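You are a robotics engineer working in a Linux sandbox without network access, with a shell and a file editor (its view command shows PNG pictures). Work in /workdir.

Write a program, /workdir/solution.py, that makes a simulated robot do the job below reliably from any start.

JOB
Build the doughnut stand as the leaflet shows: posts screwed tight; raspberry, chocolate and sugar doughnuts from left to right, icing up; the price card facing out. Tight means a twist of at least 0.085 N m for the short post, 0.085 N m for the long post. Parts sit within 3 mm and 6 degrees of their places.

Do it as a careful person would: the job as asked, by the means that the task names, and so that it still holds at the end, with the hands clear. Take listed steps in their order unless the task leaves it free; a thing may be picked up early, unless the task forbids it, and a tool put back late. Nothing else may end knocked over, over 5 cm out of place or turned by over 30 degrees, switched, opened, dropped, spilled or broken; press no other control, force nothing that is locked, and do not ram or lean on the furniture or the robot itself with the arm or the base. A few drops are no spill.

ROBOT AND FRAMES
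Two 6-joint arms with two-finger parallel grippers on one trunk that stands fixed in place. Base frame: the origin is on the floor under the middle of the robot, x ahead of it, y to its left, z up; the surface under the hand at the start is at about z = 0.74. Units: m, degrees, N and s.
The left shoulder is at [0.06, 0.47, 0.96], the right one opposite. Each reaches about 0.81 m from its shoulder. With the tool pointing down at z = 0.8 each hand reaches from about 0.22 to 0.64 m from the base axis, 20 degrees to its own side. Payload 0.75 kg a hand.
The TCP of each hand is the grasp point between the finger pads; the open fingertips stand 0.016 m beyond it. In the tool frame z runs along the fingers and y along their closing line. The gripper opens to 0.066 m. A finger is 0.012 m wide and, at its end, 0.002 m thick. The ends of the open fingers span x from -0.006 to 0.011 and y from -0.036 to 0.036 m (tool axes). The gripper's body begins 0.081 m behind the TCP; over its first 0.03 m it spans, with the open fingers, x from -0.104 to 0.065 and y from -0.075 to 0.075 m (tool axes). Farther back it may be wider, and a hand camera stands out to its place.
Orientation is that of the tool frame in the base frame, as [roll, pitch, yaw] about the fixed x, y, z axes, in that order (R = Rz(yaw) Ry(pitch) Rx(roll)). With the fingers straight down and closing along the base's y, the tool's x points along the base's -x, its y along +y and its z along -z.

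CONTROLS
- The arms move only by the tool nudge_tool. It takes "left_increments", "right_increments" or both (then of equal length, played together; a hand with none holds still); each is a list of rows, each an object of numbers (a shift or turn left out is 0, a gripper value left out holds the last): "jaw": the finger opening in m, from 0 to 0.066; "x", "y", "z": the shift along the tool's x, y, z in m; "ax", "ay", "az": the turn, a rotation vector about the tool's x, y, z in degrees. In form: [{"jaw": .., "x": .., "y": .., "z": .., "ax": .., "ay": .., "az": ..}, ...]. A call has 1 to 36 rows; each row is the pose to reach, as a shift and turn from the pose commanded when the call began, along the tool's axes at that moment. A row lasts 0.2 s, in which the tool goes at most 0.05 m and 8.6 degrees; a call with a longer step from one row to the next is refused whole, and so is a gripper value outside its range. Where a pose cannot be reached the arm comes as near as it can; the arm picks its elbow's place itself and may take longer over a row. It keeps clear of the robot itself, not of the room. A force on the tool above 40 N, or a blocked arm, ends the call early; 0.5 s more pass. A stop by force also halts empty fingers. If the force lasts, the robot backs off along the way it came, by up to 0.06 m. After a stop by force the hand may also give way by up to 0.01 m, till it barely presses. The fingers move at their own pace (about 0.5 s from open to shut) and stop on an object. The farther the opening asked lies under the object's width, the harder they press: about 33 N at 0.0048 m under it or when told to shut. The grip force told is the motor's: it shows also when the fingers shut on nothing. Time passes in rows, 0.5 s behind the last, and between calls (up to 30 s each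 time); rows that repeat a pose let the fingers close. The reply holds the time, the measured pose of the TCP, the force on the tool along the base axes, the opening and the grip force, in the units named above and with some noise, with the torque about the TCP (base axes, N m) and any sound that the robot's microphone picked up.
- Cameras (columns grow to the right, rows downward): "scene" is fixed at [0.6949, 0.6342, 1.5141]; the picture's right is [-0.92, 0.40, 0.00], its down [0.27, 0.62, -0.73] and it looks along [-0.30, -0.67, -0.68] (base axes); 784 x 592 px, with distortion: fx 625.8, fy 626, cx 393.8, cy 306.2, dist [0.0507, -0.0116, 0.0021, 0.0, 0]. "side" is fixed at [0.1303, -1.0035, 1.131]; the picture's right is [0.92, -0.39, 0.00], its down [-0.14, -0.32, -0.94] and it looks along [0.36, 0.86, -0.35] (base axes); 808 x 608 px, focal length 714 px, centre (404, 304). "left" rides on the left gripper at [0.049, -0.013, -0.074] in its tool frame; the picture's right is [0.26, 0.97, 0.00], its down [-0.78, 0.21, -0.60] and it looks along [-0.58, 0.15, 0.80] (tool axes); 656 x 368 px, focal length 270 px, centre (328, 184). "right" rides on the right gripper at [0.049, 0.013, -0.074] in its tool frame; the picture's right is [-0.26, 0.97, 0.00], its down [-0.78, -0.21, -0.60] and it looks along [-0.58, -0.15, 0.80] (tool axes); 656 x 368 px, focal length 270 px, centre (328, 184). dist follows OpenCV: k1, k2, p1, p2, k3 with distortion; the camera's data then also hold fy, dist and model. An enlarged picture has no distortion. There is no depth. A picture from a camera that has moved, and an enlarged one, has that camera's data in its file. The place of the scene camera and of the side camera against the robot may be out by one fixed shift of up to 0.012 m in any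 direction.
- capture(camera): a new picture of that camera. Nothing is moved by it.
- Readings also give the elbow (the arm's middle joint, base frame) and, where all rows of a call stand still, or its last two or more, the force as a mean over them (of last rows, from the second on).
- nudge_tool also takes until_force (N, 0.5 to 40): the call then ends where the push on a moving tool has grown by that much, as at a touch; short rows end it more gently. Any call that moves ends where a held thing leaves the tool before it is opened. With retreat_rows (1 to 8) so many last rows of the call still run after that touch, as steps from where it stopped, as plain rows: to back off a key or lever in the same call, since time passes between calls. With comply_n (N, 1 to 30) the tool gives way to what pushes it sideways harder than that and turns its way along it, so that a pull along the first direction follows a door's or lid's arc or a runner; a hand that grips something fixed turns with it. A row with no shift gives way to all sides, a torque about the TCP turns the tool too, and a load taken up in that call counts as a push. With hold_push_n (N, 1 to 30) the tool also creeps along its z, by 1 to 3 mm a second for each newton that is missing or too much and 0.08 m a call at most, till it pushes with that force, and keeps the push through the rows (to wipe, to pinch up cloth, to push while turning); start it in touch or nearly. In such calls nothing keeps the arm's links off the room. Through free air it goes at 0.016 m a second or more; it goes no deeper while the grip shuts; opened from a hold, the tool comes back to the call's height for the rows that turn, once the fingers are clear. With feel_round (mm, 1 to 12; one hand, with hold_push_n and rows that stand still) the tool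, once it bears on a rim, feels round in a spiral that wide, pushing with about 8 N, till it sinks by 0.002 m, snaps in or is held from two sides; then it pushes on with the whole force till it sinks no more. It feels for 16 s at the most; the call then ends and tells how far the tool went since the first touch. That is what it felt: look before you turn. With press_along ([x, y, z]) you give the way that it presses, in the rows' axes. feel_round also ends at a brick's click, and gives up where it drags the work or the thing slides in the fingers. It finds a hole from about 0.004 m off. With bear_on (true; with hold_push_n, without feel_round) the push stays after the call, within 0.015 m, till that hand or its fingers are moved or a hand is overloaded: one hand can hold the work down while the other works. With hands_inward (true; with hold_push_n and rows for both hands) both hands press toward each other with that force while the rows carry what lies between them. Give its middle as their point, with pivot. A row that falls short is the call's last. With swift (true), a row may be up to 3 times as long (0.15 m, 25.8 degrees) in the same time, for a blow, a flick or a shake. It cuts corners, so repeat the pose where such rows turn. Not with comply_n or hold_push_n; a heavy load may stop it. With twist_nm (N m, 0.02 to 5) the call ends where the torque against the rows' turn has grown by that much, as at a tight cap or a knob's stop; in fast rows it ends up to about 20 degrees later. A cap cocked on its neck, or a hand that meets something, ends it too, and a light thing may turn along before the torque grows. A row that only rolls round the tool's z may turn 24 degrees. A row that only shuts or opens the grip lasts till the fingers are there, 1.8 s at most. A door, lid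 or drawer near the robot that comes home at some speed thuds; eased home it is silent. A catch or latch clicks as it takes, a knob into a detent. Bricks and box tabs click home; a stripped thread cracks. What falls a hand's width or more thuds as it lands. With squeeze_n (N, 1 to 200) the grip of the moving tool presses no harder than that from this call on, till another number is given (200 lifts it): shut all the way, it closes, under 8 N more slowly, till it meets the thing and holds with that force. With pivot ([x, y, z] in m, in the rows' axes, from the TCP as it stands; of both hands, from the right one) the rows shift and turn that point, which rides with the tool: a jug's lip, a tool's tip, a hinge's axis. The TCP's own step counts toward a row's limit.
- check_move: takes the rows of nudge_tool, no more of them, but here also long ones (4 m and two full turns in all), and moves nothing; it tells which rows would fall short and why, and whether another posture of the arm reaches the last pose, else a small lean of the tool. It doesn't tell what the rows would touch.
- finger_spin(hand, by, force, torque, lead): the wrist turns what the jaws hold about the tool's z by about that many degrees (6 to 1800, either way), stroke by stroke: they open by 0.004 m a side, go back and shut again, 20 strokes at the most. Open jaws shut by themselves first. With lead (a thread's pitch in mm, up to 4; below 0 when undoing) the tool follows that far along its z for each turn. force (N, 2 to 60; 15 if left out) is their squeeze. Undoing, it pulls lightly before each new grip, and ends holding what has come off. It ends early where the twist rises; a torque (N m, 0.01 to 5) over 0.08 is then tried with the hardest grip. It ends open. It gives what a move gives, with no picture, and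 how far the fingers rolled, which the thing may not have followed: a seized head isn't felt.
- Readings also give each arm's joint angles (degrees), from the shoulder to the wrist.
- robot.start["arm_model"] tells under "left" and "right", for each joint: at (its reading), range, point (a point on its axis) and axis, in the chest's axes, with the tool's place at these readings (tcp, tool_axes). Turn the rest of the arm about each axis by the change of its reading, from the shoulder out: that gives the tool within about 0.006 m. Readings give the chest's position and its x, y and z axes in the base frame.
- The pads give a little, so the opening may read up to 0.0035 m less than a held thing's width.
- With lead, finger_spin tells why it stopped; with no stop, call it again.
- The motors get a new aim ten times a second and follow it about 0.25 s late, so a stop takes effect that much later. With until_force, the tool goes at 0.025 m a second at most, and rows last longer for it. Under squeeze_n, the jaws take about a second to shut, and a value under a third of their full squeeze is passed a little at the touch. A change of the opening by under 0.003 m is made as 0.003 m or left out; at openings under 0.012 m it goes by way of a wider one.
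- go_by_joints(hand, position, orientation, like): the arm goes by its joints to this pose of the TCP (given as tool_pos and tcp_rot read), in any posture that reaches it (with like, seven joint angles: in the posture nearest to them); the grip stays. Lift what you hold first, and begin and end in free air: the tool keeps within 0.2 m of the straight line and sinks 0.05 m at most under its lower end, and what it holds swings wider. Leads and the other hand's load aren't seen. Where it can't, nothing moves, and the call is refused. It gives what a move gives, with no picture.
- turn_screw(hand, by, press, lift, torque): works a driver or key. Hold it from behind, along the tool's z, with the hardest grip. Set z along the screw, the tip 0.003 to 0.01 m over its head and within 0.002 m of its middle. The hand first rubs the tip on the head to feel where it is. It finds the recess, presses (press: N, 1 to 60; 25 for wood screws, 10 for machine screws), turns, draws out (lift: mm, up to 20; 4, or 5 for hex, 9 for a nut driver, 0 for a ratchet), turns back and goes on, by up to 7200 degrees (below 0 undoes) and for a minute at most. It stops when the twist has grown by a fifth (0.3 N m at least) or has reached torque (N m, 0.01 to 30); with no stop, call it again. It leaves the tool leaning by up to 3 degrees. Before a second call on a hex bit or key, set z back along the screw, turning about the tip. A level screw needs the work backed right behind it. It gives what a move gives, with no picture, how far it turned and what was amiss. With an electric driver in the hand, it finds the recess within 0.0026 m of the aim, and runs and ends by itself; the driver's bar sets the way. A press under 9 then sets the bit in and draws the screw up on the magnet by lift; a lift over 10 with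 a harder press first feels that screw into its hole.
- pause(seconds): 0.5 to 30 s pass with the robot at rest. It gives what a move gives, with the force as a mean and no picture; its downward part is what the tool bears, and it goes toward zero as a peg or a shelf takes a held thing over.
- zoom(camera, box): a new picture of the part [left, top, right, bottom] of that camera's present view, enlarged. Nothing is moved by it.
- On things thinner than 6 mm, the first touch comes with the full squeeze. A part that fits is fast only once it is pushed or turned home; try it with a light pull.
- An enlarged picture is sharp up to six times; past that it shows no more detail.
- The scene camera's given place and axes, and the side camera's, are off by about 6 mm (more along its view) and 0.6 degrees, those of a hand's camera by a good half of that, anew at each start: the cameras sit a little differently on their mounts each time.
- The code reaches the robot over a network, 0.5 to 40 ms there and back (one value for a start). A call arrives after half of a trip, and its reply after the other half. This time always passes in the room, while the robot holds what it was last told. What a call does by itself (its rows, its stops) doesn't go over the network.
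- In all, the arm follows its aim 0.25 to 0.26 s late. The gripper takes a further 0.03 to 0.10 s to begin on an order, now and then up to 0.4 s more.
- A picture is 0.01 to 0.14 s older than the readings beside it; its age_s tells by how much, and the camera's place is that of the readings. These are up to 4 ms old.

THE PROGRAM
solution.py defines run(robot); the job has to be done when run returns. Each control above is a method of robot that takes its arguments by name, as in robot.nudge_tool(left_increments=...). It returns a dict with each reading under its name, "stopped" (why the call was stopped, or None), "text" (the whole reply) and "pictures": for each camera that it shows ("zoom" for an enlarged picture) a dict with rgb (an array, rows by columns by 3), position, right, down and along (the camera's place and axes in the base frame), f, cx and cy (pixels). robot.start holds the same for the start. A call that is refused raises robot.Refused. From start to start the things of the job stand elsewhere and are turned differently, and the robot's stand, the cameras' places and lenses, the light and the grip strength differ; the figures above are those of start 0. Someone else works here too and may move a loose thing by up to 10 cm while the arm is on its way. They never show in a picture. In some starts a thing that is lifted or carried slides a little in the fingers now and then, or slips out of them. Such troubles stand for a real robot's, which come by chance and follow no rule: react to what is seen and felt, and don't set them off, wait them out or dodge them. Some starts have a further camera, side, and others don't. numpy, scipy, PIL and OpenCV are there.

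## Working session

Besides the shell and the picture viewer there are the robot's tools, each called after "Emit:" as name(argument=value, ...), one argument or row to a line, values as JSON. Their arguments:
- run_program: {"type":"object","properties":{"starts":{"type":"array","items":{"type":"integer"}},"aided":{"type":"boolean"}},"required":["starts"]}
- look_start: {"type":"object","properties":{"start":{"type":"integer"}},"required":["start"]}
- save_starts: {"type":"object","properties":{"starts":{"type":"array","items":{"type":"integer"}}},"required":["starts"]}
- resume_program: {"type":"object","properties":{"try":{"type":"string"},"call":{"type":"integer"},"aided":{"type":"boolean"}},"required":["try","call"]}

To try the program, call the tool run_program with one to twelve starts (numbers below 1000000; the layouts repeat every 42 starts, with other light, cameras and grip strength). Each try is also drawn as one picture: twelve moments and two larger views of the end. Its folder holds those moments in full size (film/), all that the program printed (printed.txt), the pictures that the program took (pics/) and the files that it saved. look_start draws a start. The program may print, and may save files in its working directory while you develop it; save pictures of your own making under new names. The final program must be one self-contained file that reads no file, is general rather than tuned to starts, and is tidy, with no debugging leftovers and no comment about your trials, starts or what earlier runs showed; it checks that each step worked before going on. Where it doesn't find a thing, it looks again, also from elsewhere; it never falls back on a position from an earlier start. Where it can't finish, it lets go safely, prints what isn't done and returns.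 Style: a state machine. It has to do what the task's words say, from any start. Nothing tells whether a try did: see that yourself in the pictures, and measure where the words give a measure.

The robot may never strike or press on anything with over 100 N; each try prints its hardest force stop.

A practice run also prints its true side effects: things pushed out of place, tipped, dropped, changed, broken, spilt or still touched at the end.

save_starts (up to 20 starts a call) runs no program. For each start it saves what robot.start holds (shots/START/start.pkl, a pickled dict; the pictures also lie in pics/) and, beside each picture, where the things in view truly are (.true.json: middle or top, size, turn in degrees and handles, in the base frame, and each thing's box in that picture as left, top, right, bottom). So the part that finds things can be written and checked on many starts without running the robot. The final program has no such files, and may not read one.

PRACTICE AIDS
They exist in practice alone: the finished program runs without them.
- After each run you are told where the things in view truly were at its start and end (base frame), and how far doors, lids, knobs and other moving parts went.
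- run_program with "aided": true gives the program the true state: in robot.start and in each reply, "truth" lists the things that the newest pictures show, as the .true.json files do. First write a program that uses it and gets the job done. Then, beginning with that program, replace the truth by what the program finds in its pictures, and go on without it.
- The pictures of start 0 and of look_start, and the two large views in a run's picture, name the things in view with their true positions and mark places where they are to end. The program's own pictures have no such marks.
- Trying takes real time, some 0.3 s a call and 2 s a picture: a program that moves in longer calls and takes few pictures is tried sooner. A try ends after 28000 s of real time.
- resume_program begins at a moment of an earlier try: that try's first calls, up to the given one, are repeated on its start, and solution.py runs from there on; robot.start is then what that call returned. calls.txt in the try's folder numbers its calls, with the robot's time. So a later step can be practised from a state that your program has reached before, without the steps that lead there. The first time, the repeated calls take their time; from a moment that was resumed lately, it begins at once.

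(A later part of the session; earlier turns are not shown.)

```bash
cd /workdir && wc -l src/* && cat src/10_head* src/20_geom* src/30_arm* src/35_room*
```

```text
    38 src/10_head.py
    79 src/20_geom.py
   246 src/30_arm.py
    87 src/35_room.py
   173 src/40_view.py
   159 src/45_atlas.py
   126 src/50_stand.py
    98 src/55_calib.py
   123 src/58_things.py
   123 src/60_bench.py
   254 src/65_plan.py
   421 src/70_skills.py
   142 src/80_machine.py
  2069 total
"""Builds the doughnut stand of the leaflet."""
from enum import Enum, auto

import cv2
import numpy as np
from scipy import ndimage
from scipy.optimize import least_squares
from scipy.spatial.transform import Rotation

# ---------------------------------------------------------------- the parts (m)
TABLE = 0.740
TRAY = TABLE + 0.006
SLAB = np.array([0.270, 0.130, 0.025])
MARBLE = TABLE + 0.028
# Places on the stand: origin in the middle of the marble's top, -y towards the customer.
STUDS = np.array([[-0.085, 0.022, 0.0], [0.0, 0.022, 0.0], [0.085, 0.022, 0.0]])
STUD_HEIGHT = 0.017
SLOT = np.array([0.0, -0.048, 0.0])
BRASS = np.array([0.074, 0.012, 0.011])
SLOT_FLOOR = 0.005
DISC_RADIUS, DISC_HEIGHT = 0.029, 0.009
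RING_RADIUS, RING_HEIGHT = 0.029, 0.021
POST_RADIUS, FERRULE = 0.007, 0.011
POST_LENGTHS = {"short post": 0.085, "long post": 0.106}
CARD = np.array([0.060, 0.003, 0.046])
RACK, RACK_HOLES, RACK_FLOOR = np.array([0.180, 0.060, 0.030]), (-0.06, 0.0, 0.06), 0.008
HOLDER, HOLDER_FLOOR = np.array([0.076, 0.052, 0.012]), 0.012
LEAFLET, LEAFLET_LEAN = np.array([0.43, 0.30]), 0.25
# What goes on each stud, from left to right as the customer sees it.
POSTS = ("short post", "long post", "short post")
FLAVOURS, RING_COUNTS = ("raspberry", "chocolate", "sugar"), (3, 4, 3)
UP = np.array([0.0, 0.0, 1.0])


class Setback(Exception):
    """A step did not work out; the state machine looks again and repeats it."""


# ---------------------------------------------------------------- geometry
def rot_y(degrees):
    c, s = np.cos(np.radians(degrees)), np.sin(np.radians(degrees))
    return np.array([[c, 0.0, s], [0.0, 1.0, 0.0], [-s, 0.0, c]])


def rot_z(degrees):
    c, s = np.cos(np.radians(degrees)), np.sin(np.radians(degrees))
    return np.array([[c, -s, 0.0], [s, c, 0.0], [0.0, 0.0, 1.0]])


def pose(position=(0.0, 0.0, 0.0), rotation=None):
    matrix = np.eye(4)
    matrix[:3, 3] = position
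    if rotation is not None:
        matrix[:3, :3] = rotation
    return matrix


def inverse(frame):
    return pose(-frame[:3, :3].T @ frame[:3, 3], frame[:3, :3].T)


def apply(frame, points):
    return np.asarray(points, float) @ frame[:3, :3].T + frame[:3, 3]


def shifted(frame, shift):
    return pose(frame[:3, 3] + shift, frame[:3, :3])


def levelled(frame, height):
    return pose(np.r_[frame[:2, 3], height], rot_z(heading(frame[:3, 0])))


def from_twist(twist):
    """Pose from a shift (m) and a rotation vector (degrees)."""
    return pose(twist[:3], cv2.Rodrigues(np.radians(np.asarray(twist[3:6], float)))[0])


def to_twist(frame):
    return np.r_[frame[:3, 3], Rotation.from_matrix(frame[:3, :3]).as_rotvec(degrees=True)]


def heading(vector):
    return np.degrees(np.arctan2(vector[1], vector[0]))


def wrap(degrees):
    return (degrees + 180.0) % 360.0 - 180.0


def lean(axis):
    """Angle between an axis and the vertical."""
    return np.degrees(np.arccos(min(1.0, abs(axis[2]))))


def flat_distance(a, b):
    return np.linalg.norm(np.asarray(a)[..., :2] - np.asarray(b)[..., :2], axis=-1)


def tool_rotation(azimuth, tilt=0.0):
    """Fingers down, leaning by tilt towards azimuth, closing level and across it."""
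    return rot_z(azimuth) @ rot_y(180.0 - tilt)


def lathe(profile, sides=48):
    """Points of a round body from its (radius, height) profile."""
    turn = np.linspace(0.0, 2 * np.pi, sides, endpoint=False)
    return np.array([[r * np.cos(a), r * np.sin(a), z] for r, z in profile for a in turn])


def block(low, high, step=np.inf):
    """Points on the surface of a box, at most step apart."""
    axes = [np.linspace(a, b, max(2, int(np.ceil((b - a) / step)) + 1)) for a, b in zip(low, high)]
    points = np.stack(np.meshgrid(*axes, indexing="ij"), -1).reshape(-1, 3)
    return points[(np.isclose(points, low) | np.isclose(points, high)).any(1)]


# ---------------------------------------------------------------- the arms
SHOULDERS = {"left": np.array([0.06, 0.47, 0.96]), "right": np.array([0.06, -0.47, 0.96])}
UPPER_ARM = np.array([0.06, 0.0, 0.30])
FOREARM, HAND_LENGTH = 0.30, 0.1998
JOINT_LOW = np.array([-110.0, -60.0, 22.0, -100.0, 6.0, -168.0])
JOINT_HIGH = np.array([110.0, 69.5, 165.0, 100.0, 121.0, 168.0])
WIDE_OPEN = 0.066
HAND_FOCAL, HAND_PICTURE = 270.0, np.array([656, 368])
FINGERTIP = np.array([0.0035, 0.0, 0.016])
# Cross sections of a finger: z, lowest x, highest x, inner and outer y beyond the half opening.
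FINGER = np.array([[0.016, -0.002, 0.009, 0.0, 0.002], [-0.025, -0.017, 0.018, 0.0035, 0.020],
                   [-0.045, -0.028, 0.028, 0.005, 0.026], [-0.068, -0.021, 0.020, 0.007, 0.026]])
HAND_BODY = np.vstack([block((-0.020, -0.075, -0.097), (0.020, 0.075, -0.074), 0.014),
                       block((0.038, -0.025, -0.092), (0.062, 0.025, -0.070), 0.014),
                       block((-0.116, -0.025, -0.135), (-0.060, 0.025, -0.095), 0.018),
                       block((-0.040, -0.030, -0.200), (0.040, 0.030, -0.100), 0.030)])


def finger_section(row, side, opening):
    z, x0, x1, y0, y1 = row
    return [[x, side * (opening / 2 + y), z] for x in (x0, (x0 + x1) / 2, x1) for y in (y0, y1)]


def hand_points(opening):
    """Points all over the hand, in the tool frame."""
    rows = [[np.interp(-z, -FINGER[:, 0], column) for column in FINGER.T]
            for z in np.linspace(FINGER[0, 0], FINGER[-1, 0], 13)]
    return np.vstack([HAND_BODY] + [finger_section(row, side, opening) for row in rows for side in (-1, 1)])


class Arm:
    """One arm, with a model of its joint errors and of its joints' friction.

    Poses are true poses in the base frame; joints are in the terms of the readings.
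    """

    def __init__(self, robot, hand):
        self.robot, self.hand = robot, hand
        self.side = 1.0 if hand == "right" else -1.0
        self.shoulder = SHOULDERS[hand]
        self.errors = np.zeros(15)          # joint offsets, gravity flex, camera mount
        self.lag_trim = np.zeros((6, 2))    # learnt part of the lag, by joint and direction
        self.command = None                 # joints last commanded; None when not known
        self.load = None                    # points of the held thing, in the tool frame
        self.table_tint = None
        self.take_reading(robot.start)
        self.jaw = self.opening
        self.nominal_mount = inverse(self.forward(self.q)) @ picture_pose(robot.start["pictures"][hand])

    # ---- model
    def chain(self, q):
        turned = rot_z(self.side * q[0])
        upper = turned @ rot_y(q[1])
        fore = upper @ rot_y(q[2])
        rolled = fore @ rot_z(self.side * q[3])
        tool = rolled @ rot_y(q[4]) @ rot_z(self.side * q[5])
        elbow = self.shoulder + upper @ UPPER_ARM
        wrist = elbow + fore[:, 2] * FOREARM
        points = np.array([self.shoulder, self.shoulder, elbow, wrist, wrist, wrist])
        axes = np.array([self.side * UP, turned[:, 1], turned[:, 1], self.side * fore[:, 2], rolled[:, 1],
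                         self.side * tool[:, 2]])
        return pose(wrist + tool[:, 2] * HAND_LENGTH, tool), points, axes

    def forward(self, q):
        return self.chain(q)[0]

    def backward(self, tool):
        wrist = tool[:3, 3] - tool[:3, 2] * HAND_LENGTH - self.shoulder
        span, upper = np.linalg.norm(wrist), np.linalg.norm(UPPER_ARM)
        if not 0.1 < span < upper + FOREARM:
            return None
        at_shoulder = np.degrees(np.arccos((upper ** 2 + span ** 2 - FOREARM ** 2) / (2 * upper * span)))
        at_wrist = np.degrees(np.arccos((FOREARM ** 2 + span ** 2 - upper ** 2) / (2 * FOREARM * span)))
        slope = heading((wrist[2], np.hypot(wrist[0], wrist[1])))
        lift = slope - at_shoulder - heading(UPPER_ARM[[2, 0]])
        rest = (rot_z(heading(wrist)) @ rot_y(slope + at_wrist)).T @ tool[:3, :3]
        return np.array([self.side * heading(wrist), lift, slope + at_wrist - lift, self.side * heading(rest[:, 2]),
                         np.degrees(np.arccos(np.clip(rest[2, 2], -1, 1))),
                         self.side * heading((-rest[2, 0], rest[2, 1]))])

    @staticmethod
    def weight_torques(q):
        """Rough torques of the arm's own weight about the shoulder, the elbow and the wrist (N m)."""
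        upper = np.linalg.norm(UPPER_ARM) * np.sin(np.radians(q[1] + heading(UPPER_ARM[[2, 0]])))
        fore = FOREARM * np.sin(np.radians(q[1] + q[2]))
        hand = 0.08 * np.sin(np.radians(q[1] + q[2] + q[4] * np.sign(np.cos(np.radians(q[3])))))
        return 7.85 * np.array([2.5 * upper + 1.5 * fore + hand, 1.5 * fore + hand, hand])

    def joint_errors(self, q, errors):
        total = errors[:6].copy()
        total[[1, 2, 4]] += errors[6:9] * self.weight_torques(q)
        return total

    def tool_at(self, q, errors=None):
        return self.forward(q + self.joint_errors(q, self.errors if errors is None else errors))

    def mount(self, errors=None):
        return self.nominal_mount @ from_twist((self.errors if errors is None else errors)[9:])

    def joints_for(self, tool):
        """The readings at which the tool truly has this pose, or None if it is out of reach."""
        q = self.backward(tool)
        if q is None:
            return None
        q = q - self.joint_errors(q - self.joint_errors(q, self.errors), self.errors)
        return q if np.all(q > JOINT_LOW) and np.all(q < JOINT_HIGH) else None

    @property
    def tool(self):
        return self.tool_at(self.q)

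    def bearing(self, place):
        return heading(np.asarray(place)[:2] - self.shoulder[:2])

    def take_reading(self, reply):
        """Fuses the rounded joint angles with the finer readings of the tool and the elbow."""
        q = np.delete(np.array(reply[self.hand + "_joint angles"], float), 2)
        turn = Rotation.from_euler("xyz", reply[self.hand + "_tcp_rot"], degrees=True).as_matrix()
        tool, points, axes = self.chain(q)
        at_tool = np.radians(np.cross(axes, tool[:3, 3] - points).T)
        at_elbow = np.radians(np.cross(axes, points[2] - points).T) * (np.arange(6) < 2)
        metre = 700.0
        slopes = np.vstack([np.eye(6), axes.T, metre * at_tool, metre * at_elbow])
        misses = np.r_[np.zeros(6), to_twist(pose(rotation=turn @ tool[:3, :3].T))[3:],
                       metre * (reply[self.hand + "_tool_pos"] - tool[:3, 3]),
                       metre * (reply[self.hand + "_elbow"] - points[2])]
        self.q = q + np.linalg.lstsq(slopes, misses, rcond=None)[0]
        self.opening = reply[self.hand + "_opening"]
        self.reply = reply

    # ---- motion
    def lag(self, q, way):
        """How far each joint ends from its command when it moves the given way (-1, 0 or 1)."""
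        shoulder, elbow, wrist = self.weight_torques(q)
        sag = np.array([0.0, 0.165 * shoulder, 0.15 * elbow, 0.0, 0.1 + 0.3 * wrist, 0.0])
        friction = np.array([0.30, 0.108 * abs(shoulder), 0.42, 0.18, 0.22, 0.40])
        trim = np.where(way == 0, self.lag_trim.mean(1), self.lag_trim[np.arange(6), (way > 0).astype(int)])
        return sag - way * friction + trim

    def sync(self):
        """Makes the commanded pose known again, without moving."""
        command = self.q - self.lag(self.q, np.zeros(6))
        command[2] = max(command[2], JOINT_LOW[2] - 6.0)
        tool = self.forward(command)
        self.take_reading(self.robot.go_by_joints(
            hand=self.hand, position=tool[:3, 3].tolist(), like=np.insert(command, 2, 0.0).tolist(),
            orientation=Rotation.from_matrix(tool[:3, :3]).as_euler("xyz", degrees=True).tolist()))
        self.command = command

    def nudge(self, twists, **options):
        rows = [dict(zip(("x", "y", "z", "ax", "ay", "az"), map(float, twist)), jaw=min(float(self.jaw), WIDE_OPEN))
                for twist in twists]
        self.take_reading(self.robot.nudge_tool(**{self.hand + "_increments": rows}, **options))

    def send(self, commands, **options):
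        """Plays joint commands, a row each, with rows put in between where a step is too long."""
        if self.command is None:
            self.sync()
        rows = [self.command]
        for command in commands:
            step = to_twist(inverse(self.forward(rows[-1])) @ self.forward(command))
            parts = int(max(np.linalg.norm(step[:3]) / 0.045, np.linalg.norm(step[3:]) / 8.0)) + 1
            rows += list(np.linspace(rows[-1], command, parts + 1)[1:])
        for first in range(1, len(rows), 36):
            origin = inverse(self.forward(self.command))
            batch = rows[first:first + 36]
            self.nudge([to_twist(origin @ self.forward(row)) for row in batch], **options)
            self.command = batch[-1]
            if self.reply["stopped"]:
                self.command = None
                raise Setback(f"the {self.hand} arm was stopped: {self.reply['stopped']}")

    def follow(self, path, learn=True, rest=0):
        """Leads the joints along a path, commanding each ahead by its friction."""
        if self.command is None:
            self.sync()
        way, anchor, commands = np.zeros(6), self.q.copy(), []
        for q in path:
            moving = np.abs(q - anchor) > (0.04, 0.07, 0.08, 0.1, 0.1, 0.3)
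            way = np.where(moving, np.sign(q - anchor), way)
            anchor = np.where(moving, q, anchor)
            commands.append(q - self.lag(q, way))
        self.send(commands + commands[-1:] * rest)
        miss = self.q - path[-1]
        if learn and np.abs(miss).max() < 2.0:
            for joint in np.flatnonzero(way):
                self.lag_trim[joint, int(way[joint] > 0)] += 0.4 * miss[joint]
            self.lag_trim = np.clip(self.lag_trim, -0.7, 0.7)

    def line_path(self, start, goal, speed):
        """Joints along a straight line of the tool, a row apart; None if a part is out of reach."""
        twist = to_twist(inverse(start) @ goal)
        rows = int(max(np.linalg.norm(twist[:3]) / (0.2 * speed), np.linalg.norm(twist[3:]) / 5.0)) + 1
        path = [self.joints_for(start @ from_twist(twist * (row + 1) / rows)) for row in range(rows)]
        return None if any(q is None for q in path) else path

    def line(self, goal, speed=0.05, **options):
        path = self.line_path(self.tool, goal, speed)
        if path is None:
            raise Setback(f"a pose is out of the {self.hand} arm's reach")
        self.follow(path, **options)

    def glide(self, corners, speed=0.2):
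        """Runs through joint corners with a soft start and a soft stop."""
        corners = np.array([self.q] + list(corners))
        tools = [self.forward(q) for q in corners]
        steps = [to_twist(inverse(a) @ b) for a, b in zip(tools, tools[1:])]
        rows = np.cumsum([0.0] + [max(np.linalg.norm(step[:3]) / (0.2 * speed), np.linalg.norm(step[3:]) / 7.5,
                                      np.abs(turn).max() / 7.5, 1e-3)
                                  for step, turn in zip(steps, np.diff(corners, axis=0))])
        count = int(np.ceil(rows[-1])) + 3
        paces = np.minimum(1.0, np.minimum(np.arange(1, count + 1), np.arange(count, 0, -1)) / 3.0)
        stations = np.cumsum(paces) / paces.sum() * rows[-1]
        self.follow([np.array([np.interp(s, rows, column) for column in corners.T]) for s in stations], rest=1)

    def settle(self, goal, point=FINGERTIP, level=0.0007, height=0.001, tries=8):
        """Corrects the pose until a point of the tool is within the tolerances of its place."""
        for _ in range(tries):
            miss = apply(self.tool, point) - apply(goal, point)
            if np.hypot(miss[0], miss[1]) <= level and abs(miss[2]) <= height:
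                return True
            self.line(goal)
        return False

    def grip(self, opening, squeeze=200, rows=3):
        """Sets the fingers while the arm stands still."""
        self.jaw = opening
        if self.command is None:
            self.nudge(np.zeros((rows, 6)), squeeze_n=squeeze)
        else:
            self.send([self.q - self.lag(self.q, np.zeros(6))] * rows, squeeze_n=squeeze)

    def roll(self, degrees, pace=20.0, **options):
        """Turns the tool about its own axis; tells whether the turn ran to its end."""
        if self.command is None:
            self.sync()
        angles = np.linspace(0, degrees, int(abs(degrees) / pace) + 2)[1:]
        self.nudge([(0, 0, 0, 0, 0, angle) for angle in angles], **options)
        self.command = None if self.reply["stopped"] else self.command + np.eye(6)[5] * self.side * degrees
        return not self.reply["stopped"]

    # ---- the hand's camera
    def look(self):
        return View(self.robot.capture(camera=self.hand)["pictures"][self.hand], self)


# ---------------------------------------------------------------- keeping clear
def prism(centre, top, half=(0.0, 0.0), radius=0.0, yaw=0.0, slope=0.0):
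    """An obstacle from the table up to top: a box grown by radius, leaning along its x by slope."""
    return np.array([centre[0], centre[1], top, half[0], half[1], radius,
                     np.cos(np.radians(yaw)), np.sin(np.radians(yaw)), slope])


def clearance(points, obstacles):
    """The least distance from points (..., n, 3) to the obstacles; below zero inside one."""
    if not len(obstacles):
        return np.full(points.shape[:-2], 1.0)
    x, y, top, half_x, half_y, radius, cos, sin, slope = np.array(obstacles, np.float32).T
    points = points.astype(np.float32)
    dx, dy, z = points[..., 0:1] - x, points[..., 1:2] - y, points[..., 2:3]
    along = np.abs(dx * cos + dy * sin - slope * (z - TABLE)) - half_x
    across = np.abs(dy * cos - dx * sin) - half_y
    beside = np.hypot(np.maximum(along, 0), np.maximum(across, 0)) + np.minimum(np.maximum(along, across), 0) - radius
    gap = np.hypot(np.maximum(beside, 0), np.maximum(z - top, 0)) + np.minimum(np.maximum(beside, z - top), 0)
    return gap.min(axis=(-1, -2))


GROUND = prism((0.5, 0.0), TRAY, (2.0, 2.0))


def moving_points(arm):
    points = hand_points(arm.opening)
    return points if arm.load is None else np.vstack([points, arm.load])


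def raised(arm, tool, height):
    """Joints for this pose lifted to a height, drawn in towards the shoulder as far as that needs."""
    inward = np.r_[arm.shoulder[:2] - tool[:2, 3], 0.0] / flat_distance(arm.shoulder, tool[:3, 3])
    for pull in np.arange(0.0, 0.2, 0.01):
        q = arm.joints_for(shifted(tool, pull * inward + max(0.0, height - tool[2, 3]) * UP))
        if q is not None:
            return q
    return None


def route_clearance(arm, corners, obstacles):
    """By how much a route keeps more than its due distance, which is less near its two ends."""
    points, route = moving_points(arm), [arm.q]
    for corner in corners:
        route += list(np.linspace(route[-1], corner, int(np.abs(corner - route[-1]).max() / 2.0) + 2)[1:])
    tools = [arm.tool_at(q) for q in route]
    gaps = np.array([clearance(apply(tool, points), obstacles) for tool in tools])
    places = np.array([tool[:3, 3] for tool in tools])
    due = np.full(len(route), 0.025)
    for end in (0, -1):
        due = np.minimum(due, gaps[end] - 0.003 + 0.2 * np.maximum(np.linalg.norm(places - places[end], axis=1) - 0.04, 0))
    return np.min(gaps - due)


def travel(arm, goal, obstacles, speed=0.2):
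    """Takes the arm to these joints by the lowest route that is clear."""
    if goal is None:
        raise Setback(f"a pose is out of the {arm.hand} arm's reach")
    obstacles, routes = list(obstacles) + [GROUND], []
    for height in (0.0, 0.82, 0.86, 0.90, 0.94, 0.98, 1.04, 1.10):
        corners = [raised(arm, arm.tool, height), raised(arm, arm.tool_at(goal), height), goal] if height else [goal]
        if any(corner is None for corner in corners):
            continue
        routes.append((route_clearance(arm, corners, obstacles), corners))
        if routes[-1][0] >= 0:
            break
    spare, corners = max(routes, key=lambda route: route[0])
    if spare < -0.015:
        raise Setback(f"the {arm.hand} arm has no clear route")
    arm.glide(corners, speed)


def tool_seeing(arm, target, distance, rotation, row=110):
    """The tool pose with this rotation from which the target shows in the given row, midway across."""
    ray = np.array([0.0, (row - 184) / 270, 1.0])
    return pose(target - rotation @ apply(arm.mount(), distance * ray / np.linalg.norm(ray)), rotation)


def viewpoint(arm, target, distance, obstacles, turn=0.0, least_tilt=-10):
    """Joints from which the hand's camera looks at the target as steeply as it can; None if it cannot."""
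    for tilt in range(least_tilt, 51, 10):
        tool = tool_seeing(arm, target, distance, tool_rotation(arm.bearing(target), tilt) @ rot_z(turn))
        q = arm.joints_for(tool)
        if q is not None and q[4] > 12 and clearance(apply(tool, moving_points(arm)), obstacles) > 0.02:
            return q
    return None
```

```bash
cd /workdir && cat src/70_skills* src/80_machine*
```

```text
# ---------------------------------------------------------------- looking, taking and putting
HOVER = 0.035
PECKS = 0.001 * np.array([0.0, 1.4, -1.4, 0.0, 2.8, -2.8, 0.7, -0.7, 4.2, -4.2])
THREAD_START = DISC_HEIGHT + 0.004      # a post's foot over the marble when its thread begins to bite
THREAD_TURNS, THREAD_PITCH = 4.0, 0.001
TIGHT, POST_SQUEEZE = 0.085, 30         # N m, N
PROOF_TWISTS = 10 * (TIGHT,) + 3 * (0.07,) + 3 * (0.055,)   # a weak grip slips before the wrist feels the whole twist


class Fitter:
    """The two arms at the bench, and the moves that the job is made of."""

    def __init__(self, robot):
        self.arms = [Arm(robot, "left"), Arm(robot, "right")]
        self.bench = Bench(self.arms)
        self.stand = self.bench.stand
        self.arm = self.arms[0]     # the arm at work; the other one is parked
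        self.thing = None           # the part in its hand
        self.held = None            # that part's pose in the tool frame

    # ---- getting about
    def nearest_arm(self, place):
        return min(self.arms, key=lambda arm: flat_distance(arm.shoulder, place))

    def park(self, arm):
        place = np.r_[arm.shoulder[:2] + (0.20, -0.10 * arm.side), 1.05]
        goal = arm.joints_for(pose(place, tool_rotation(-20 * arm.side)))
        if np.abs(goal - arm.q).max() > 6:
            travel(arm, goal, self.bench.obstacles() + [BLANKET], 0.22)

    def use(self, arm):
        for other in self.arms:
            if other is not arm:
                self.park(other)
        self.arm = arm

    def go(self, tool):
        travel(self.arm, self.arm.joints_for(tool), self.bench.obstacles())

    def back_off(self, way):
        """Draws the hand back the given way, as far as the arm can."""
        for distance in (0.04, 0.02, 0.01):
            path = self.arm.line_path(self.arm.tool, shifted(self.arm.tool, distance * way), 0.03)
            if path is not None:
                return self.arm.follow(path, learn=False)

    def look_at(self, target, distance, cover=(), **how):
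        """A list with the view of the target from this far off, or an empty one if the arm cannot get there."""
        obstacles = self.bench.obstacles() + list(cover)
        goal = viewpoint(self.arm, np.asarray(target), distance, obstacles, **how)
        if goal is None:
            return []
        travel(self.arm, goal, obstacles)
        return [self.arm.look()]

    # ---- finding things
    def survey(self, shift):
        """Looks the whole table over with both hands, calibrating them the first time."""
        views = []
        for arm in self.arms:
            self.use(arm)
            for x, y in SURVEY_SPOTS:
                views += self.look_at((x + shift[0], -arm.side * y + shift[1], TABLE), 0.38, [BLANKET])
            if arm not in self.stand.tips:
                views += self.calibrate(views)
        atlas = Atlas(views)
        if self.bench.holder is not None:
            self.find_base(self.stand.pose, atlas)
        self.bench.read(atlas)

    def calibrate(self, views):
        first = self.stand.pose is None
        guess, score = spot_slab(Atlas(views)) if first else (self.stand.pose, 1.0)
        if score < 0.3:
            raise Setback("the base is not in sight")
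        obstacles, views = self.bench.obstacles(), []
        for q in calibration_poses(self.arm, guess, obstacles, 8):
            travel(self.arm, q, obstacles)
            views.append(self.arm.look())
        self.stand.calibrate_on(views, guess, moved=first)
        return views

    def find_base(self, guess, atlas=None):
        """Measures the base's pose anew, from several sides if need be."""
        if atlas is not None:
            spotted, score = spot_slab(atlas)
            guess = spotted if score > 0.3 else guess
        for distance, turn in ((0.28, 0), (0.34, 70), (0.34, -70), (0.40, 0)):
            for view in self.look_at(guess[:3, 3], distance, [BLANKET], turn=turn):
                found = self.stand.locate(view, guess)
                if found is not None:
                    self.stand.pose = levelled(found, MARBLE)
                    return
        raise Setback("the base is not in sight")

    def see_base(self, view):
        """The base's pose from this view or, if that shows too little of it, from a look at it and back here."""
        seen, q = self.stand.track(view), self.arm.q
        if seen is not None:
            return seen
        known = self.stand.pose
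        self.find_base(known)
        if np.max(flat_distance(apply(known, STUDS), self.stand.place(STUDS))) > 0.004:
            raise Setback("the base is not where it was")
        travel(self.arm, q, self.bench.obstacles())
        return self.stand.pose

    def measure(self, thing, views, rough):
        """Fits a part to the views; gives how far from its last known place it lies."""
        if thing.is_round:
            spread, keep = (0.01, 0.01, 0.0015, 1.0, 1.0, 0.01), None
        elif thing.kind == "card":
            spread, keep = (0.01, 0.01, 0.001, 3.0, 0.5, 6.0), lambda points: points[:, 2] > 0.014
        else:
            spread, keep = (0.006, 0.006, 0.0015, 2.0, 2.0, 0.01), lambda points: points[:, 2] > 0.03
        found, support = thing.fit(views, thing.pose, spread, (0.012, 0.005, 0.002, 0.0015)[0 if rough else 1:], keep=keep)
        if support < 0.45:
            raise Setback(f"a {thing.kind} is not where it was")
        moved, thing.pose = flat_distance(found[:3, 3], thing.place), found
        return moved

    def measure_held(self, view):
        """Looks how the part lies in the fingers; gives by how much (degrees) it has swung there."""
        found, support = self.thing.fit_held(view, self.held)
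        if support < 0.5:
            return 0.0
        swing = lean(found[:3, 2] @ self.held[:3, :3])
        self.hold(self.thing, found)
        return swing

    # ---- taking and letting go
    def hold(self, thing, held):
        self.thing, self.held = thing, held
        self.arm.load = None if thing is None else apply(held, thing.hull_points())

    def is_gripping(self, thing):
        return thing.grip_range[0] < self.arm.opening < thing.grip_range[1]

    def pick(self, arm, thing, rotation):
        """Takes a part and lifts it; False if it lay elsewhere than thought, so that the grip needs a new plan."""
        self.use(arm)
        arm.jaw, views, known = thing.open_jaw, [], thing.pose
        if not thing.is_round:
            facing = heading(thing.pose[:3, 1]) if thing.kind == "card" else arm.bearing(thing.place)
            for aside in (0, 50) if thing.kind == "card" else (50,):
                views += self.look_at(apply(thing.pose, 0.7 * thing.height * UP), 0.17, least_tilt=10,
                                      turn=wrap(arm.bearing(thing.place) - facing + aside))
        self.go(thing.grip_pose(rotation) @ pose((0.0, 0.0, -APPROACH)))
        views.append(arm.look())
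        if self.measure(thing, views, rough=True) > 0.008:
            return False
        if thing.kind == "card":
            rotation = rot_z(heading(thing.pose[:3, 0]) - heading(known[:3, 0])) @ rotation
        arm.line(thing.grip_pose(rotation) @ pose((0.0, 0.0, -0.028)))
        self.measure(thing, views[:-1] + [arm.look()], rough=False)
        grip = thing.grip_pose(rotation)
        arm.line(grip @ pose((0.0, 0.0, -0.008)), 0.03)
        arm.line(grip, 0.01)
        arm.settle(grip, level=0.001, tries=3)
        arm.grip(0.0, thing.squeeze, rows=9 if thing.kind in FLAVOURS else 5)
        if not self.is_gripping(thing):
            raise Setback(f"the fingers missed the {thing.kind}")
        self.hold(thing, thing.in_grip(arm.tool))
        self.bench.take(thing)
        arm.line(shifted(arm.tool, (0.025 if thing.is_round else 0.038) * UP), 0.03)
        self.check_hold()
        if thing.kind != "card":
            self.measure_held(arm.look())
        return True

    def check_hold(self):
        if not self.is_gripping(self.thing):
            raise Setback(f"the {self.thing.kind} slipped out of the fingers")

    def let_go(self):
        """Opens the fingers and draws the hand back."""
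        self.arm.grip(self.thing.release_jaw, self.thing.squeeze, rows=4)
        self.hold(None, None)
        self.arm.line(self.arm.tool @ pose((0.0, 0.0, -0.035)))

    def lower(self, entry, depth, point=None, give=0.0033):
        """Lowers the hand from above the entry pose till it is depth under it or held up; gives how far under it got."""
        arm, point = self.arm, self.held[:3, 3] if point is None else point
        arm.line(shifted(entry, 0.008 * UP), 0.03)
        arm.line(shifted(entry, 0.002 * UP), 0.01)
        arm.settle(shifted(entry, 0.002 * UP), point, level=0.0005)
        return self.press(entry, 0.0005, depth, point, 0.0015, give)

    def press(self, entry, start, depth, point, step, give=0.0033):
        for aim in np.r_[np.arange(start, depth, step), depth]:
            self.arm.line(shifted(entry, -aim * UP), 0.012, learn=False)
            sunk = apply(entry, point)[2] - apply(self.arm.tool, point)[2]
            if aim - sunk > give:
                break
        self.check_hold()
        return sunk

    def play(self, tool, point):
        """How far a point of the held part follows when the hand is moved to and fro along its closing line."""
        places = []
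        for side in (1, -1, 0):
            self.arm.line(tool @ pose((0.0, 0.003 * side, 0.0)), 0.012, learn=False)
            places.append(apply(self.arm.tool, point))
        return abs((places[0] - places[1]) @ tool[:3, 1])

    # ---- moving things on the table
    def set_down(self, spot):
        cost, tool = plan_put(self.arm, self.bench, self.thing, self.held, spot, HOVER, on_stand=False)
        if tool is None:
            raise Setback(f"there is no room to set the {self.thing.kind} down")
        self.go(shifted(tool, HOVER * UP))
        self.check_hold()
        self.arm.line(shifted(tool, 0.008 * UP), 0.03)
        self.press(tool, -0.003, 0.0, self.held[:3, 3], 0.003)
        self.thing.pose = levelled(self.arm.tool @ self.held, spot[2, 3])
        self.bench.things.append(self.thing)
        self.let_go()

    def ferry(self, thing, arm, rotation, spot):
        """Moves a disc or a doughnut to a spot, having seen that the spot is bare."""
        self.use(arm)
        around = apply(spot, lathe([(radius, 0.005) for radius in (0.01, 0.02, 0.03)], 12))
        for view in self.look_at(spot[:3, 3], 0.25):
            if flat_distance(spot[:3, 3], thing.place) > 0.08 and view.sample(view.ground, view.project(around[None])).mean() < 0.6:
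                raise Setback("a spot that seemed free is taken")
        if self.pick(arm, thing, rotation):
            thing.moves += 1
            self.set_down(spot)

    def drag(self, arm, grip, shift):
        """Pulls the base along the table by one of its studs."""
        self.use(arm)
        arm.jaw, before = 0.03, self.stand.pose
        self.go(shifted(grip, 0.05 * UP))
        grip = self.see_base(arm.look()) @ inverse(before) @ grip
        arm.line(shifted(grip, 0.008 * UP), 0.03)
        arm.line(grip, 0.01)
        arm.settle(grip, tries=3)
        arm.grip(0.0, rows=5)
        lead, steps = 0.005 * shift / np.linalg.norm(shift), int(np.ceil(np.linalg.norm(shift) / DRAG_STEP))
        for part in np.r_[np.arange(1, steps + 1) / steps, 1.0]:
            if arm.opening < 0.001:
                break
            goal = shifted(grip, part * shift)
            arm.line(shifted(goal, lead), 0.03, learn=False)
            lead = np.clip(lead + 0.6 * (goal[:3, 3] - arm.tool[:3, 3]), -0.018, 0.018)
        arm.grip(0.0, rows=2)
        made = arm.tool[:3, 3] - grip[:3, 3]
        arm.grip(0.03)
        arm.line(shifted(arm.tool, 0.04 * UP))
        stud = min(STUDS, key=lambda stud: flat_distance(apply(before, stud), grip[:3, 3]))
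        centres, turns = dragged(planar(before[:3, 3]), planar(before[:3, 0]), planar(stud), planar(made) / DRAG_STEP / 20)
        self.stand.pose = pose((centres[-1].real, centres[-1].imag, MARBLE), rot_z(np.angle(turns[-1], deg=True)))
        self.find_base(self.stand.pose)

    # ---- fitting the parts
    def hover_over(self, local, hover, measure=True):
        """Brings the held part over its place on the stand and looks; gives the part's pose there, as now seen."""
        for _ in range(3):
            cost, tool = plan_put(self.arm, self.bench, self.thing, self.held, self.stand.pose @ pose(local), hover)
            if tool is None:
                raise Setback(f"there is no room to fit the {self.thing.kind}")
            seat = inverse(self.stand.pose) @ tool @ self.held
            self.go(shifted(tool, (hover + local[2] - seat[2, 3]) * UP))
            self.check_hold()
            view = self.arm.look()
            if not measure or self.measure_held(view) < 2.5:
                break
        return self.see_base(view) @ seat

    def seek_stud(self, entry, depth, caught, give):
        """Lowers the held part on to a stud, wiping to and fro if it is held up; gives how far it sank."""
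        point = self.held[:3, 3]
        sunk = self.lower(entry, depth, give=give)
        if sunk < caught:
            self.play(shifted(entry, -(sunk + 0.002) * UP), point)
            sunk = self.press(entry, sunk + 0.002, max(depth, sunk + 0.002), point, 0.0015, give)
        return sunk

    def fit_disc(self, stud):
        for peck in PECKS:
            seat = self.hover_over(STUDS[stud], STUD_HEIGHT + 0.02)
            entry = shifted(seat, STUD_HEIGHT * UP) @ inverse(self.held) @ pose((peck, 0.0, 0.0))
            if (self.seek_stud(entry, 0.0065, 0.004, 0.0033) > 0.004
                    and self.press(entry, 0.009, STUD_HEIGHT, self.held[:3, 3], 0.003) > 0.013):
                self.bench.built[stud].append("disc")
                self.let_go()
                return
            self.arm.line(shifted(entry, 0.01 * UP), 0.02, learn=False)
        raise Setback("the disc does not go on to its stud")

    def stand_post(self, stud):
        """Sets a post on its stud, where the thread begins."""
        for peck in PECKS:
            seat = self.hover_over(STUDS[stud] + THREAD_START * UP, 0.024)
            entry = shifted(seat, (STUD_HEIGHT - THREAD_START) * UP) @ inverse(self.held)
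            entry = shifted(entry, peck * np.cross(entry[:3, 1], UP))
            sunk = self.seek_stud(entry, 0.008, 0.003, 0.0026)
            if sunk > 0.0005 and self.play(shifted(entry, (0.0012 - sunk) * UP), self.held[:3, 3]) < 0.002:
                self.arm.line(shifted(entry, -(sunk + 0.001) * UP), 0.012, learn=False)
                self.bench.built[stud].append(self.thing.kind)
                self.let_go()
                return
            self.arm.line(shifted(entry, 0.01 * UP), 0.02, learn=False)
        raise Setback("the post does not go on to its stud")

    def take_post(self, place):
        """Opens the fingers, turns the wrist all the way back, and grips the post afresh."""
        arm = self.arm
        arm.grip(0.03, rows=4)
        arm.settle(pose(place, tool_rotation(heading(-arm.tool[:3, 0]))), level=0.002, height=0.003, tries=2)
        arm.roll(-150 - arm.side * arm.q[5])
        grip = pose(place, tool_rotation(heading(-arm.tool[:3, 0])))
        arm.settle(grip, level=0.001, height=0.0015, tries=3)
        arm.grip(0.0, POST_SQUEEZE, rows=5)
        if not 0.011 < arm.opening < 0.016:
            raise Setback("the fingers missed the post on its stud")
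        return grip

    def reach_for_post(self, stud):
        """Brings the open fingers round the top of a post that stands on its stud; gives the tool's place."""
        post = Thing(POSTS[stud], self.stand.pose @ pose(STUDS[stud] + THREAD_START * UP))
        self.use(self.nearest_arm(post.place))
        arm, obstacles = self.arm, self.bench.obstacles()
        arm.jaw = post.open_jaw
        grips = [post.grip_pose(tool_rotation(arm.bearing(post.place) + turn)) for turn in range(-140, 141, 20)]
        above = cheapest((awkwardness(arm, [tool], arm.jaw, obstacles) + 6 * unseen_marble(arm, tool, self.stand), tool)
                         for tool in (shifted(grip, 0.03 * UP) for grip in grips))[1]
        if above is None:
            raise Setback("no hand can stand upright over the post")
        self.go(above)
        view = arm.look()
        post.pose = self.see_base(view) @ pose(STUDS[stud] + THREAD_START * UP)
        place = post.grip_pose(above[:3, :3])[:3, 3] - 0.005 * UP
        self.measure(post, [view], rough=True)
        arm.line(pose(place, above[:3, :3]), 0.03)
        return place

    def tighten(self, stud):
        """Runs a post down its thread, twists it till the fingers slip, and measures the twist that it withstands."""
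        place, bench = self.reach_for_post(stud), self.bench
        arm = self.arm
        while bench.turns[stud] < THREAD_TURNS:
            grip = self.take_post(place - bench.turns[stud] * THREAD_PITCH * UP)
            arm.line(shifted(grip, -0.001 * UP), 0.012, learn=False)
            for _ in range(4):
                arm.roll(75)
                bench.turns[stud] += 75 / 360
                if bench.turns[stud] > THREAD_TURNS or flat_distance(arm.tool[:3, 3], place) > 0.004:
                    break
        place = place - THREAD_TURNS * THREAD_PITCH * UP
        for twist in PROOF_TWISTS:
            self.take_post(place)
            if not arm.roll(50, pace=5, twist_nm=twist):
                bench.twists[stud] = twist
                break
        for _ in range(3):
            self.take_post(place)
            arm.roll(35, pace=2.5)
        arm.grip(0.036, rows=4)
        arm.line(pose(place + 0.04 * UP, arm.tool[:3, :3]))
        if not bench.twists[stud]:
            raise Setback("the post does not come tight")

    def ring_seat(self, stud):
        """Where on the stand the next doughnut is to lie, and how far over that it clears the post."""
        height = self.bench.stack_top(stud) - MARBLE
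        return STUDS[stud] + height * UP, DISC_HEIGHT + POST_LENGTHS[POSTS[stud]] - height

    def thread_ring(self, stud):
        local, over = self.ring_seat(stud)
        seat = self.hover_over(local, over + 0.015)
        tool = pose(seat[:3, 3] - self.arm.tool[:3, :3] @ self.held[:3, 3], self.arm.tool[:3, :3])
        entry = shifted(tool, (MARBLE + local[2] + over + 0.004 - seat[2, 3]) * UP)
        self.arm.line(entry, 0.02)
        self.arm.settle(entry, self.held[:3, 3], level=0.001, height=0.002, tries=3)
        self.arm.line(shifted(tool, 0.009 * UP), 0.035)
        self.arm.line(shifted(tool, 0.003 * UP), 0.012)
        self.arm.settle(shifted(tool, 0.003 * UP), self.held[:3, 3], level=0.0006, height=0.002, tries=4)
        self.check_hold()
        self.bench.built[stud].append(self.thing.kind)
        self.let_go()
        self.arm.look()

    def measure_card(self):
        """Looks at the held card against plain marble, as its glossy face mirrors all else."""
        places = [SLOT + (x, 0.003, 0.025) for x in STUDS[::2, 0]]
        place = cheapest((plan_put(self.arm, self.bench, self.thing, self.held, self.stand.pose @ pose(place), 0.008)[0], place)
                         for place in places)[1]
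        if place is not None:
            self.hover_over(place, 0.008)

    def insert_card(self):
        """Puts one corner into the slot first, slides it to the slot's end, and then lets the card down level."""
        arm, mouth = self.arm, BRASS[2] - SLOT_FLOOR
        for aside in 0.001 * np.array([0, 0, 0.8, -0.8, 1.6, -1.6, 0.4, -0.4, 2.4, -2.4]):
            self.measure_card()
            seat = self.hover_over(SLOT + SLOT_FLOOR * UP, 0.028, measure=False)
            end = np.sign((seat[:3, 3] - arm.shoulder) @ seat[:3, 0]) * -1
            corner = np.array([end * CARD[0] / 2, 0.0, 0.0])

            def tool(inward, height, slant):
                card = seat @ pose(corner + (-end * inward, aside, height), rot_y(end * slant)) @ pose(-corner)
                return card @ inverse(self.held)

            point, entry = apply(self.held, corner), tool(0.0025, mouth, 7.0)
            sunk = self.lower(entry, 0.005, point)
            if sunk > 0.0025:
                arm.line(tool(-0.0012, 0.002, 7.0), 0.01, learn=False)
                for slant in (4.0, 2.0, 0.0):
                    arm.line(tool(-0.0012, 0.002, slant), 0.01, learn=False)
                sunk = self.press(tool(0.0, mouth, 0.0), mouth - 0.001, mouth + 0.001, self.held[:3, 3], 0.002)
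                if sunk > mouth - 0.002 and self.play(tool(0.0, mouth - sunk + 0.001, 0.0), self.held[:3, 3]) < 0.004:
                    arm.line(tool(0.0, mouth - sunk - 0.0005, 0.0), 0.01, learn=False)
                    self.bench.card_in_slot = True
                    self.let_go()
                    return
            arm.line(shifted(arm.tool, 0.015 * UP), 0.02, learn=False)
        raise Setback("the card does not go into its slot")


# ---------------------------------------------------------------- the state machine
class State(Enum):
    SURVEY = auto()
    PLACE_BASE = auto()
    DISCS = auto()
    POSTS = auto()
    DOUGHNUTS = auto()
    CARD = auto()
    INSPECT = auto()
    RECOVER = auto()
    DONE = auto()


MOST_STEPS, MOST_SETBACKS = 150, 5
SURVEY_SHIFTS = ((0.0, 0.0), (0.04, 0.05), (-0.04, -0.05), (0.04, -0.05), (-0.04, 0.05))


class Job:
    """Each state does one step of the leaflet and gives the state that follows."""

    def __init__(self, robot):
        self.robot, self.fitter = robot, Fitter(robot)
        self.bench, self.stand = self.fitter.bench, self.fitter.stand
        self.surveys = 0
        self.states = {State.SURVEY: self.survey, State.PLACE_BASE: self.place_base, State.DISCS: self.discs,
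                       State.POSTS: self.posts, State.DOUGHNUTS: self.doughnuts, State.CARD: self.card,
                       State.INSPECT: self.inspect, State.RECOVER: self.recover}

    def work(self):
        state, setbacks = State.SURVEY, 0
        for _ in range(MOST_STEPS):
            try:
                state = self.states[state]()
            except (Setback, self.robot.Refused) as setback:
                print(f"Setback in {state.name}: {setback}")
                state, setbacks = State.RECOVER, setbacks + 1
            if state is State.DONE or setbacks > MOST_SETBACKS:
                break
        self.finish()

    def next_step(self):
        built = self.bench.built
        if not any(built) and out_of_reach(planar(self.stand.pose[:3, 3]), planar(self.stand.pose[:3, 0]), self.bench.leaflet) > 0:
            return State.PLACE_BASE
        if not all(built):
            return State.DISCS
        if not all(self.bench.twists):
            return State.POSTS
        if any(self.bench.rings_wanted(stud) for stud in range(3)):
            return State.DOUGHNUTS
        return State.INSPECT if self.bench.card_in_slot else State.CARD

    def fetch(self, kind, local, hover):
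        """Works towards having a part in the hand that can fit it; tells whether that is now so."""
        fitter, bench = self.fitter, self.bench
        if fitter.thing is not None:
            return True
        things, target = bench.loose(kind), self.stand.pose @ pose(local)
        if not things:
            raise Setback(f"no {kind} is in sight")
        cost, choice = cheapest((cost, (arm, thing, rotation)) for arm in fitter.arms for thing in things
                                for cost, rotation in [plan_fitting(arm, bench, thing, target, hover)])
        receiver = fitter.nearest_arm(target[:3, 3])
        if things[0].is_round and cost > best_fitting(receiver, bench, things[0], target, hover) + 4.0:
            ferry = cheapest((cost, (thing, *plan)) for thing in things if choice is None or thing.moves < 1
                             for cost, plan in [plan_ferry(fitter.arms, bench, thing, receiver)] if plan)[1]
            if ferry is not None and (choice is None or choice[1].moves < 1):
                fitter.ferry(*ferry)
                return False
        if choice is None:
            raise Setback(f"no {kind} can be brought to the stand")
        return fitter.pick(*choice)

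    def survey(self):
        self.surveys += 1
        self.fitter.survey(SURVEY_SHIFTS[(self.surveys - 1) % len(SURVEY_SHIFTS)])
        return self.next_step()

    def place_base(self):
        arm, grip, shift, in_the_way, lane = plan_drag(self.fitter.arms, self.bench)
        if not in_the_way:
            self.fitter.drag(arm, grip, shift)
            return self.next_step()
        thing = in_the_way[0]
        plan = plan_ferry(self.fitter.arms, self.bench, thing, self.fitter.nearest_arm(lane[-1]), lane)[1]
        if plan is None:
            raise Setback(f"a {thing.kind} cannot be taken out of the base's way")
        self.fitter.ferry(thing, *plan)
        return self.next_step()

    def discs(self):
        stud = self.bench.built.index([])
        if self.fetch("disc", STUDS[stud], STUD_HEIGHT + 0.02):
            self.fitter.fit_disc(stud)
        return self.next_step()

    def posts(self):
        stud = next(stud for stud in (1, 0, 2) if not self.bench.twists[stud])
        if len(self.bench.built[stud]) > 1:
            self.fitter.tighten(stud)
        elif self.fetch(POSTS[stud], STUDS[stud] + THREAD_START * UP, 0.024):
            self.fitter.stand_post(stud)
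        return self.next_step()

    def doughnuts(self):
        stud = next(stud for stud in range(3) if self.bench.rings_wanted(stud))
        local, over = self.fitter.ring_seat(stud)
        if self.fetch(FLAVOURS[stud], local, over + 0.015):
            self.fitter.thread_ring(stud)
        return self.next_step()

    def card(self):
        if self.fetch("card", SLOT + SLOT_FLOOR * UP, 0.028):
            self.fitter.insert_card()
        return self.next_step()

    def inspect(self):
        fitter = self.fitter
        fitter.use(fitter.arms[0])
        for turn in (0, 60, -60):
            fitter.look_at(self.stand.place((0.0, 0.0, 0.04)), 0.28, turn=turn, least_tilt=20)
        return State.DONE

    def recover(self):
        fitter, arm = self.fitter, self.fitter.arm
        arm.take_reading(self.robot.pause(seconds=1.0))
        if fitter.thing is not None and fitter.is_gripping(fitter.thing):
            fitter.back_off(UP)
            fitter.find_base(self.stand.pose)
            return self.next_step()
        fitter.hold(None, None)
        arm.grip(max(arm.jaw, arm.opening + 0.012 if arm.opening < 0.05 else WIDE_OPEN))
        fitter.back_off(-arm.tool[:3, 2])
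        return State.SURVEY

    def finish(self):
        for arm in self.fitter.arms:
            self.fitter.park(arm)


def run(robot):
    Job(robot).work()
```

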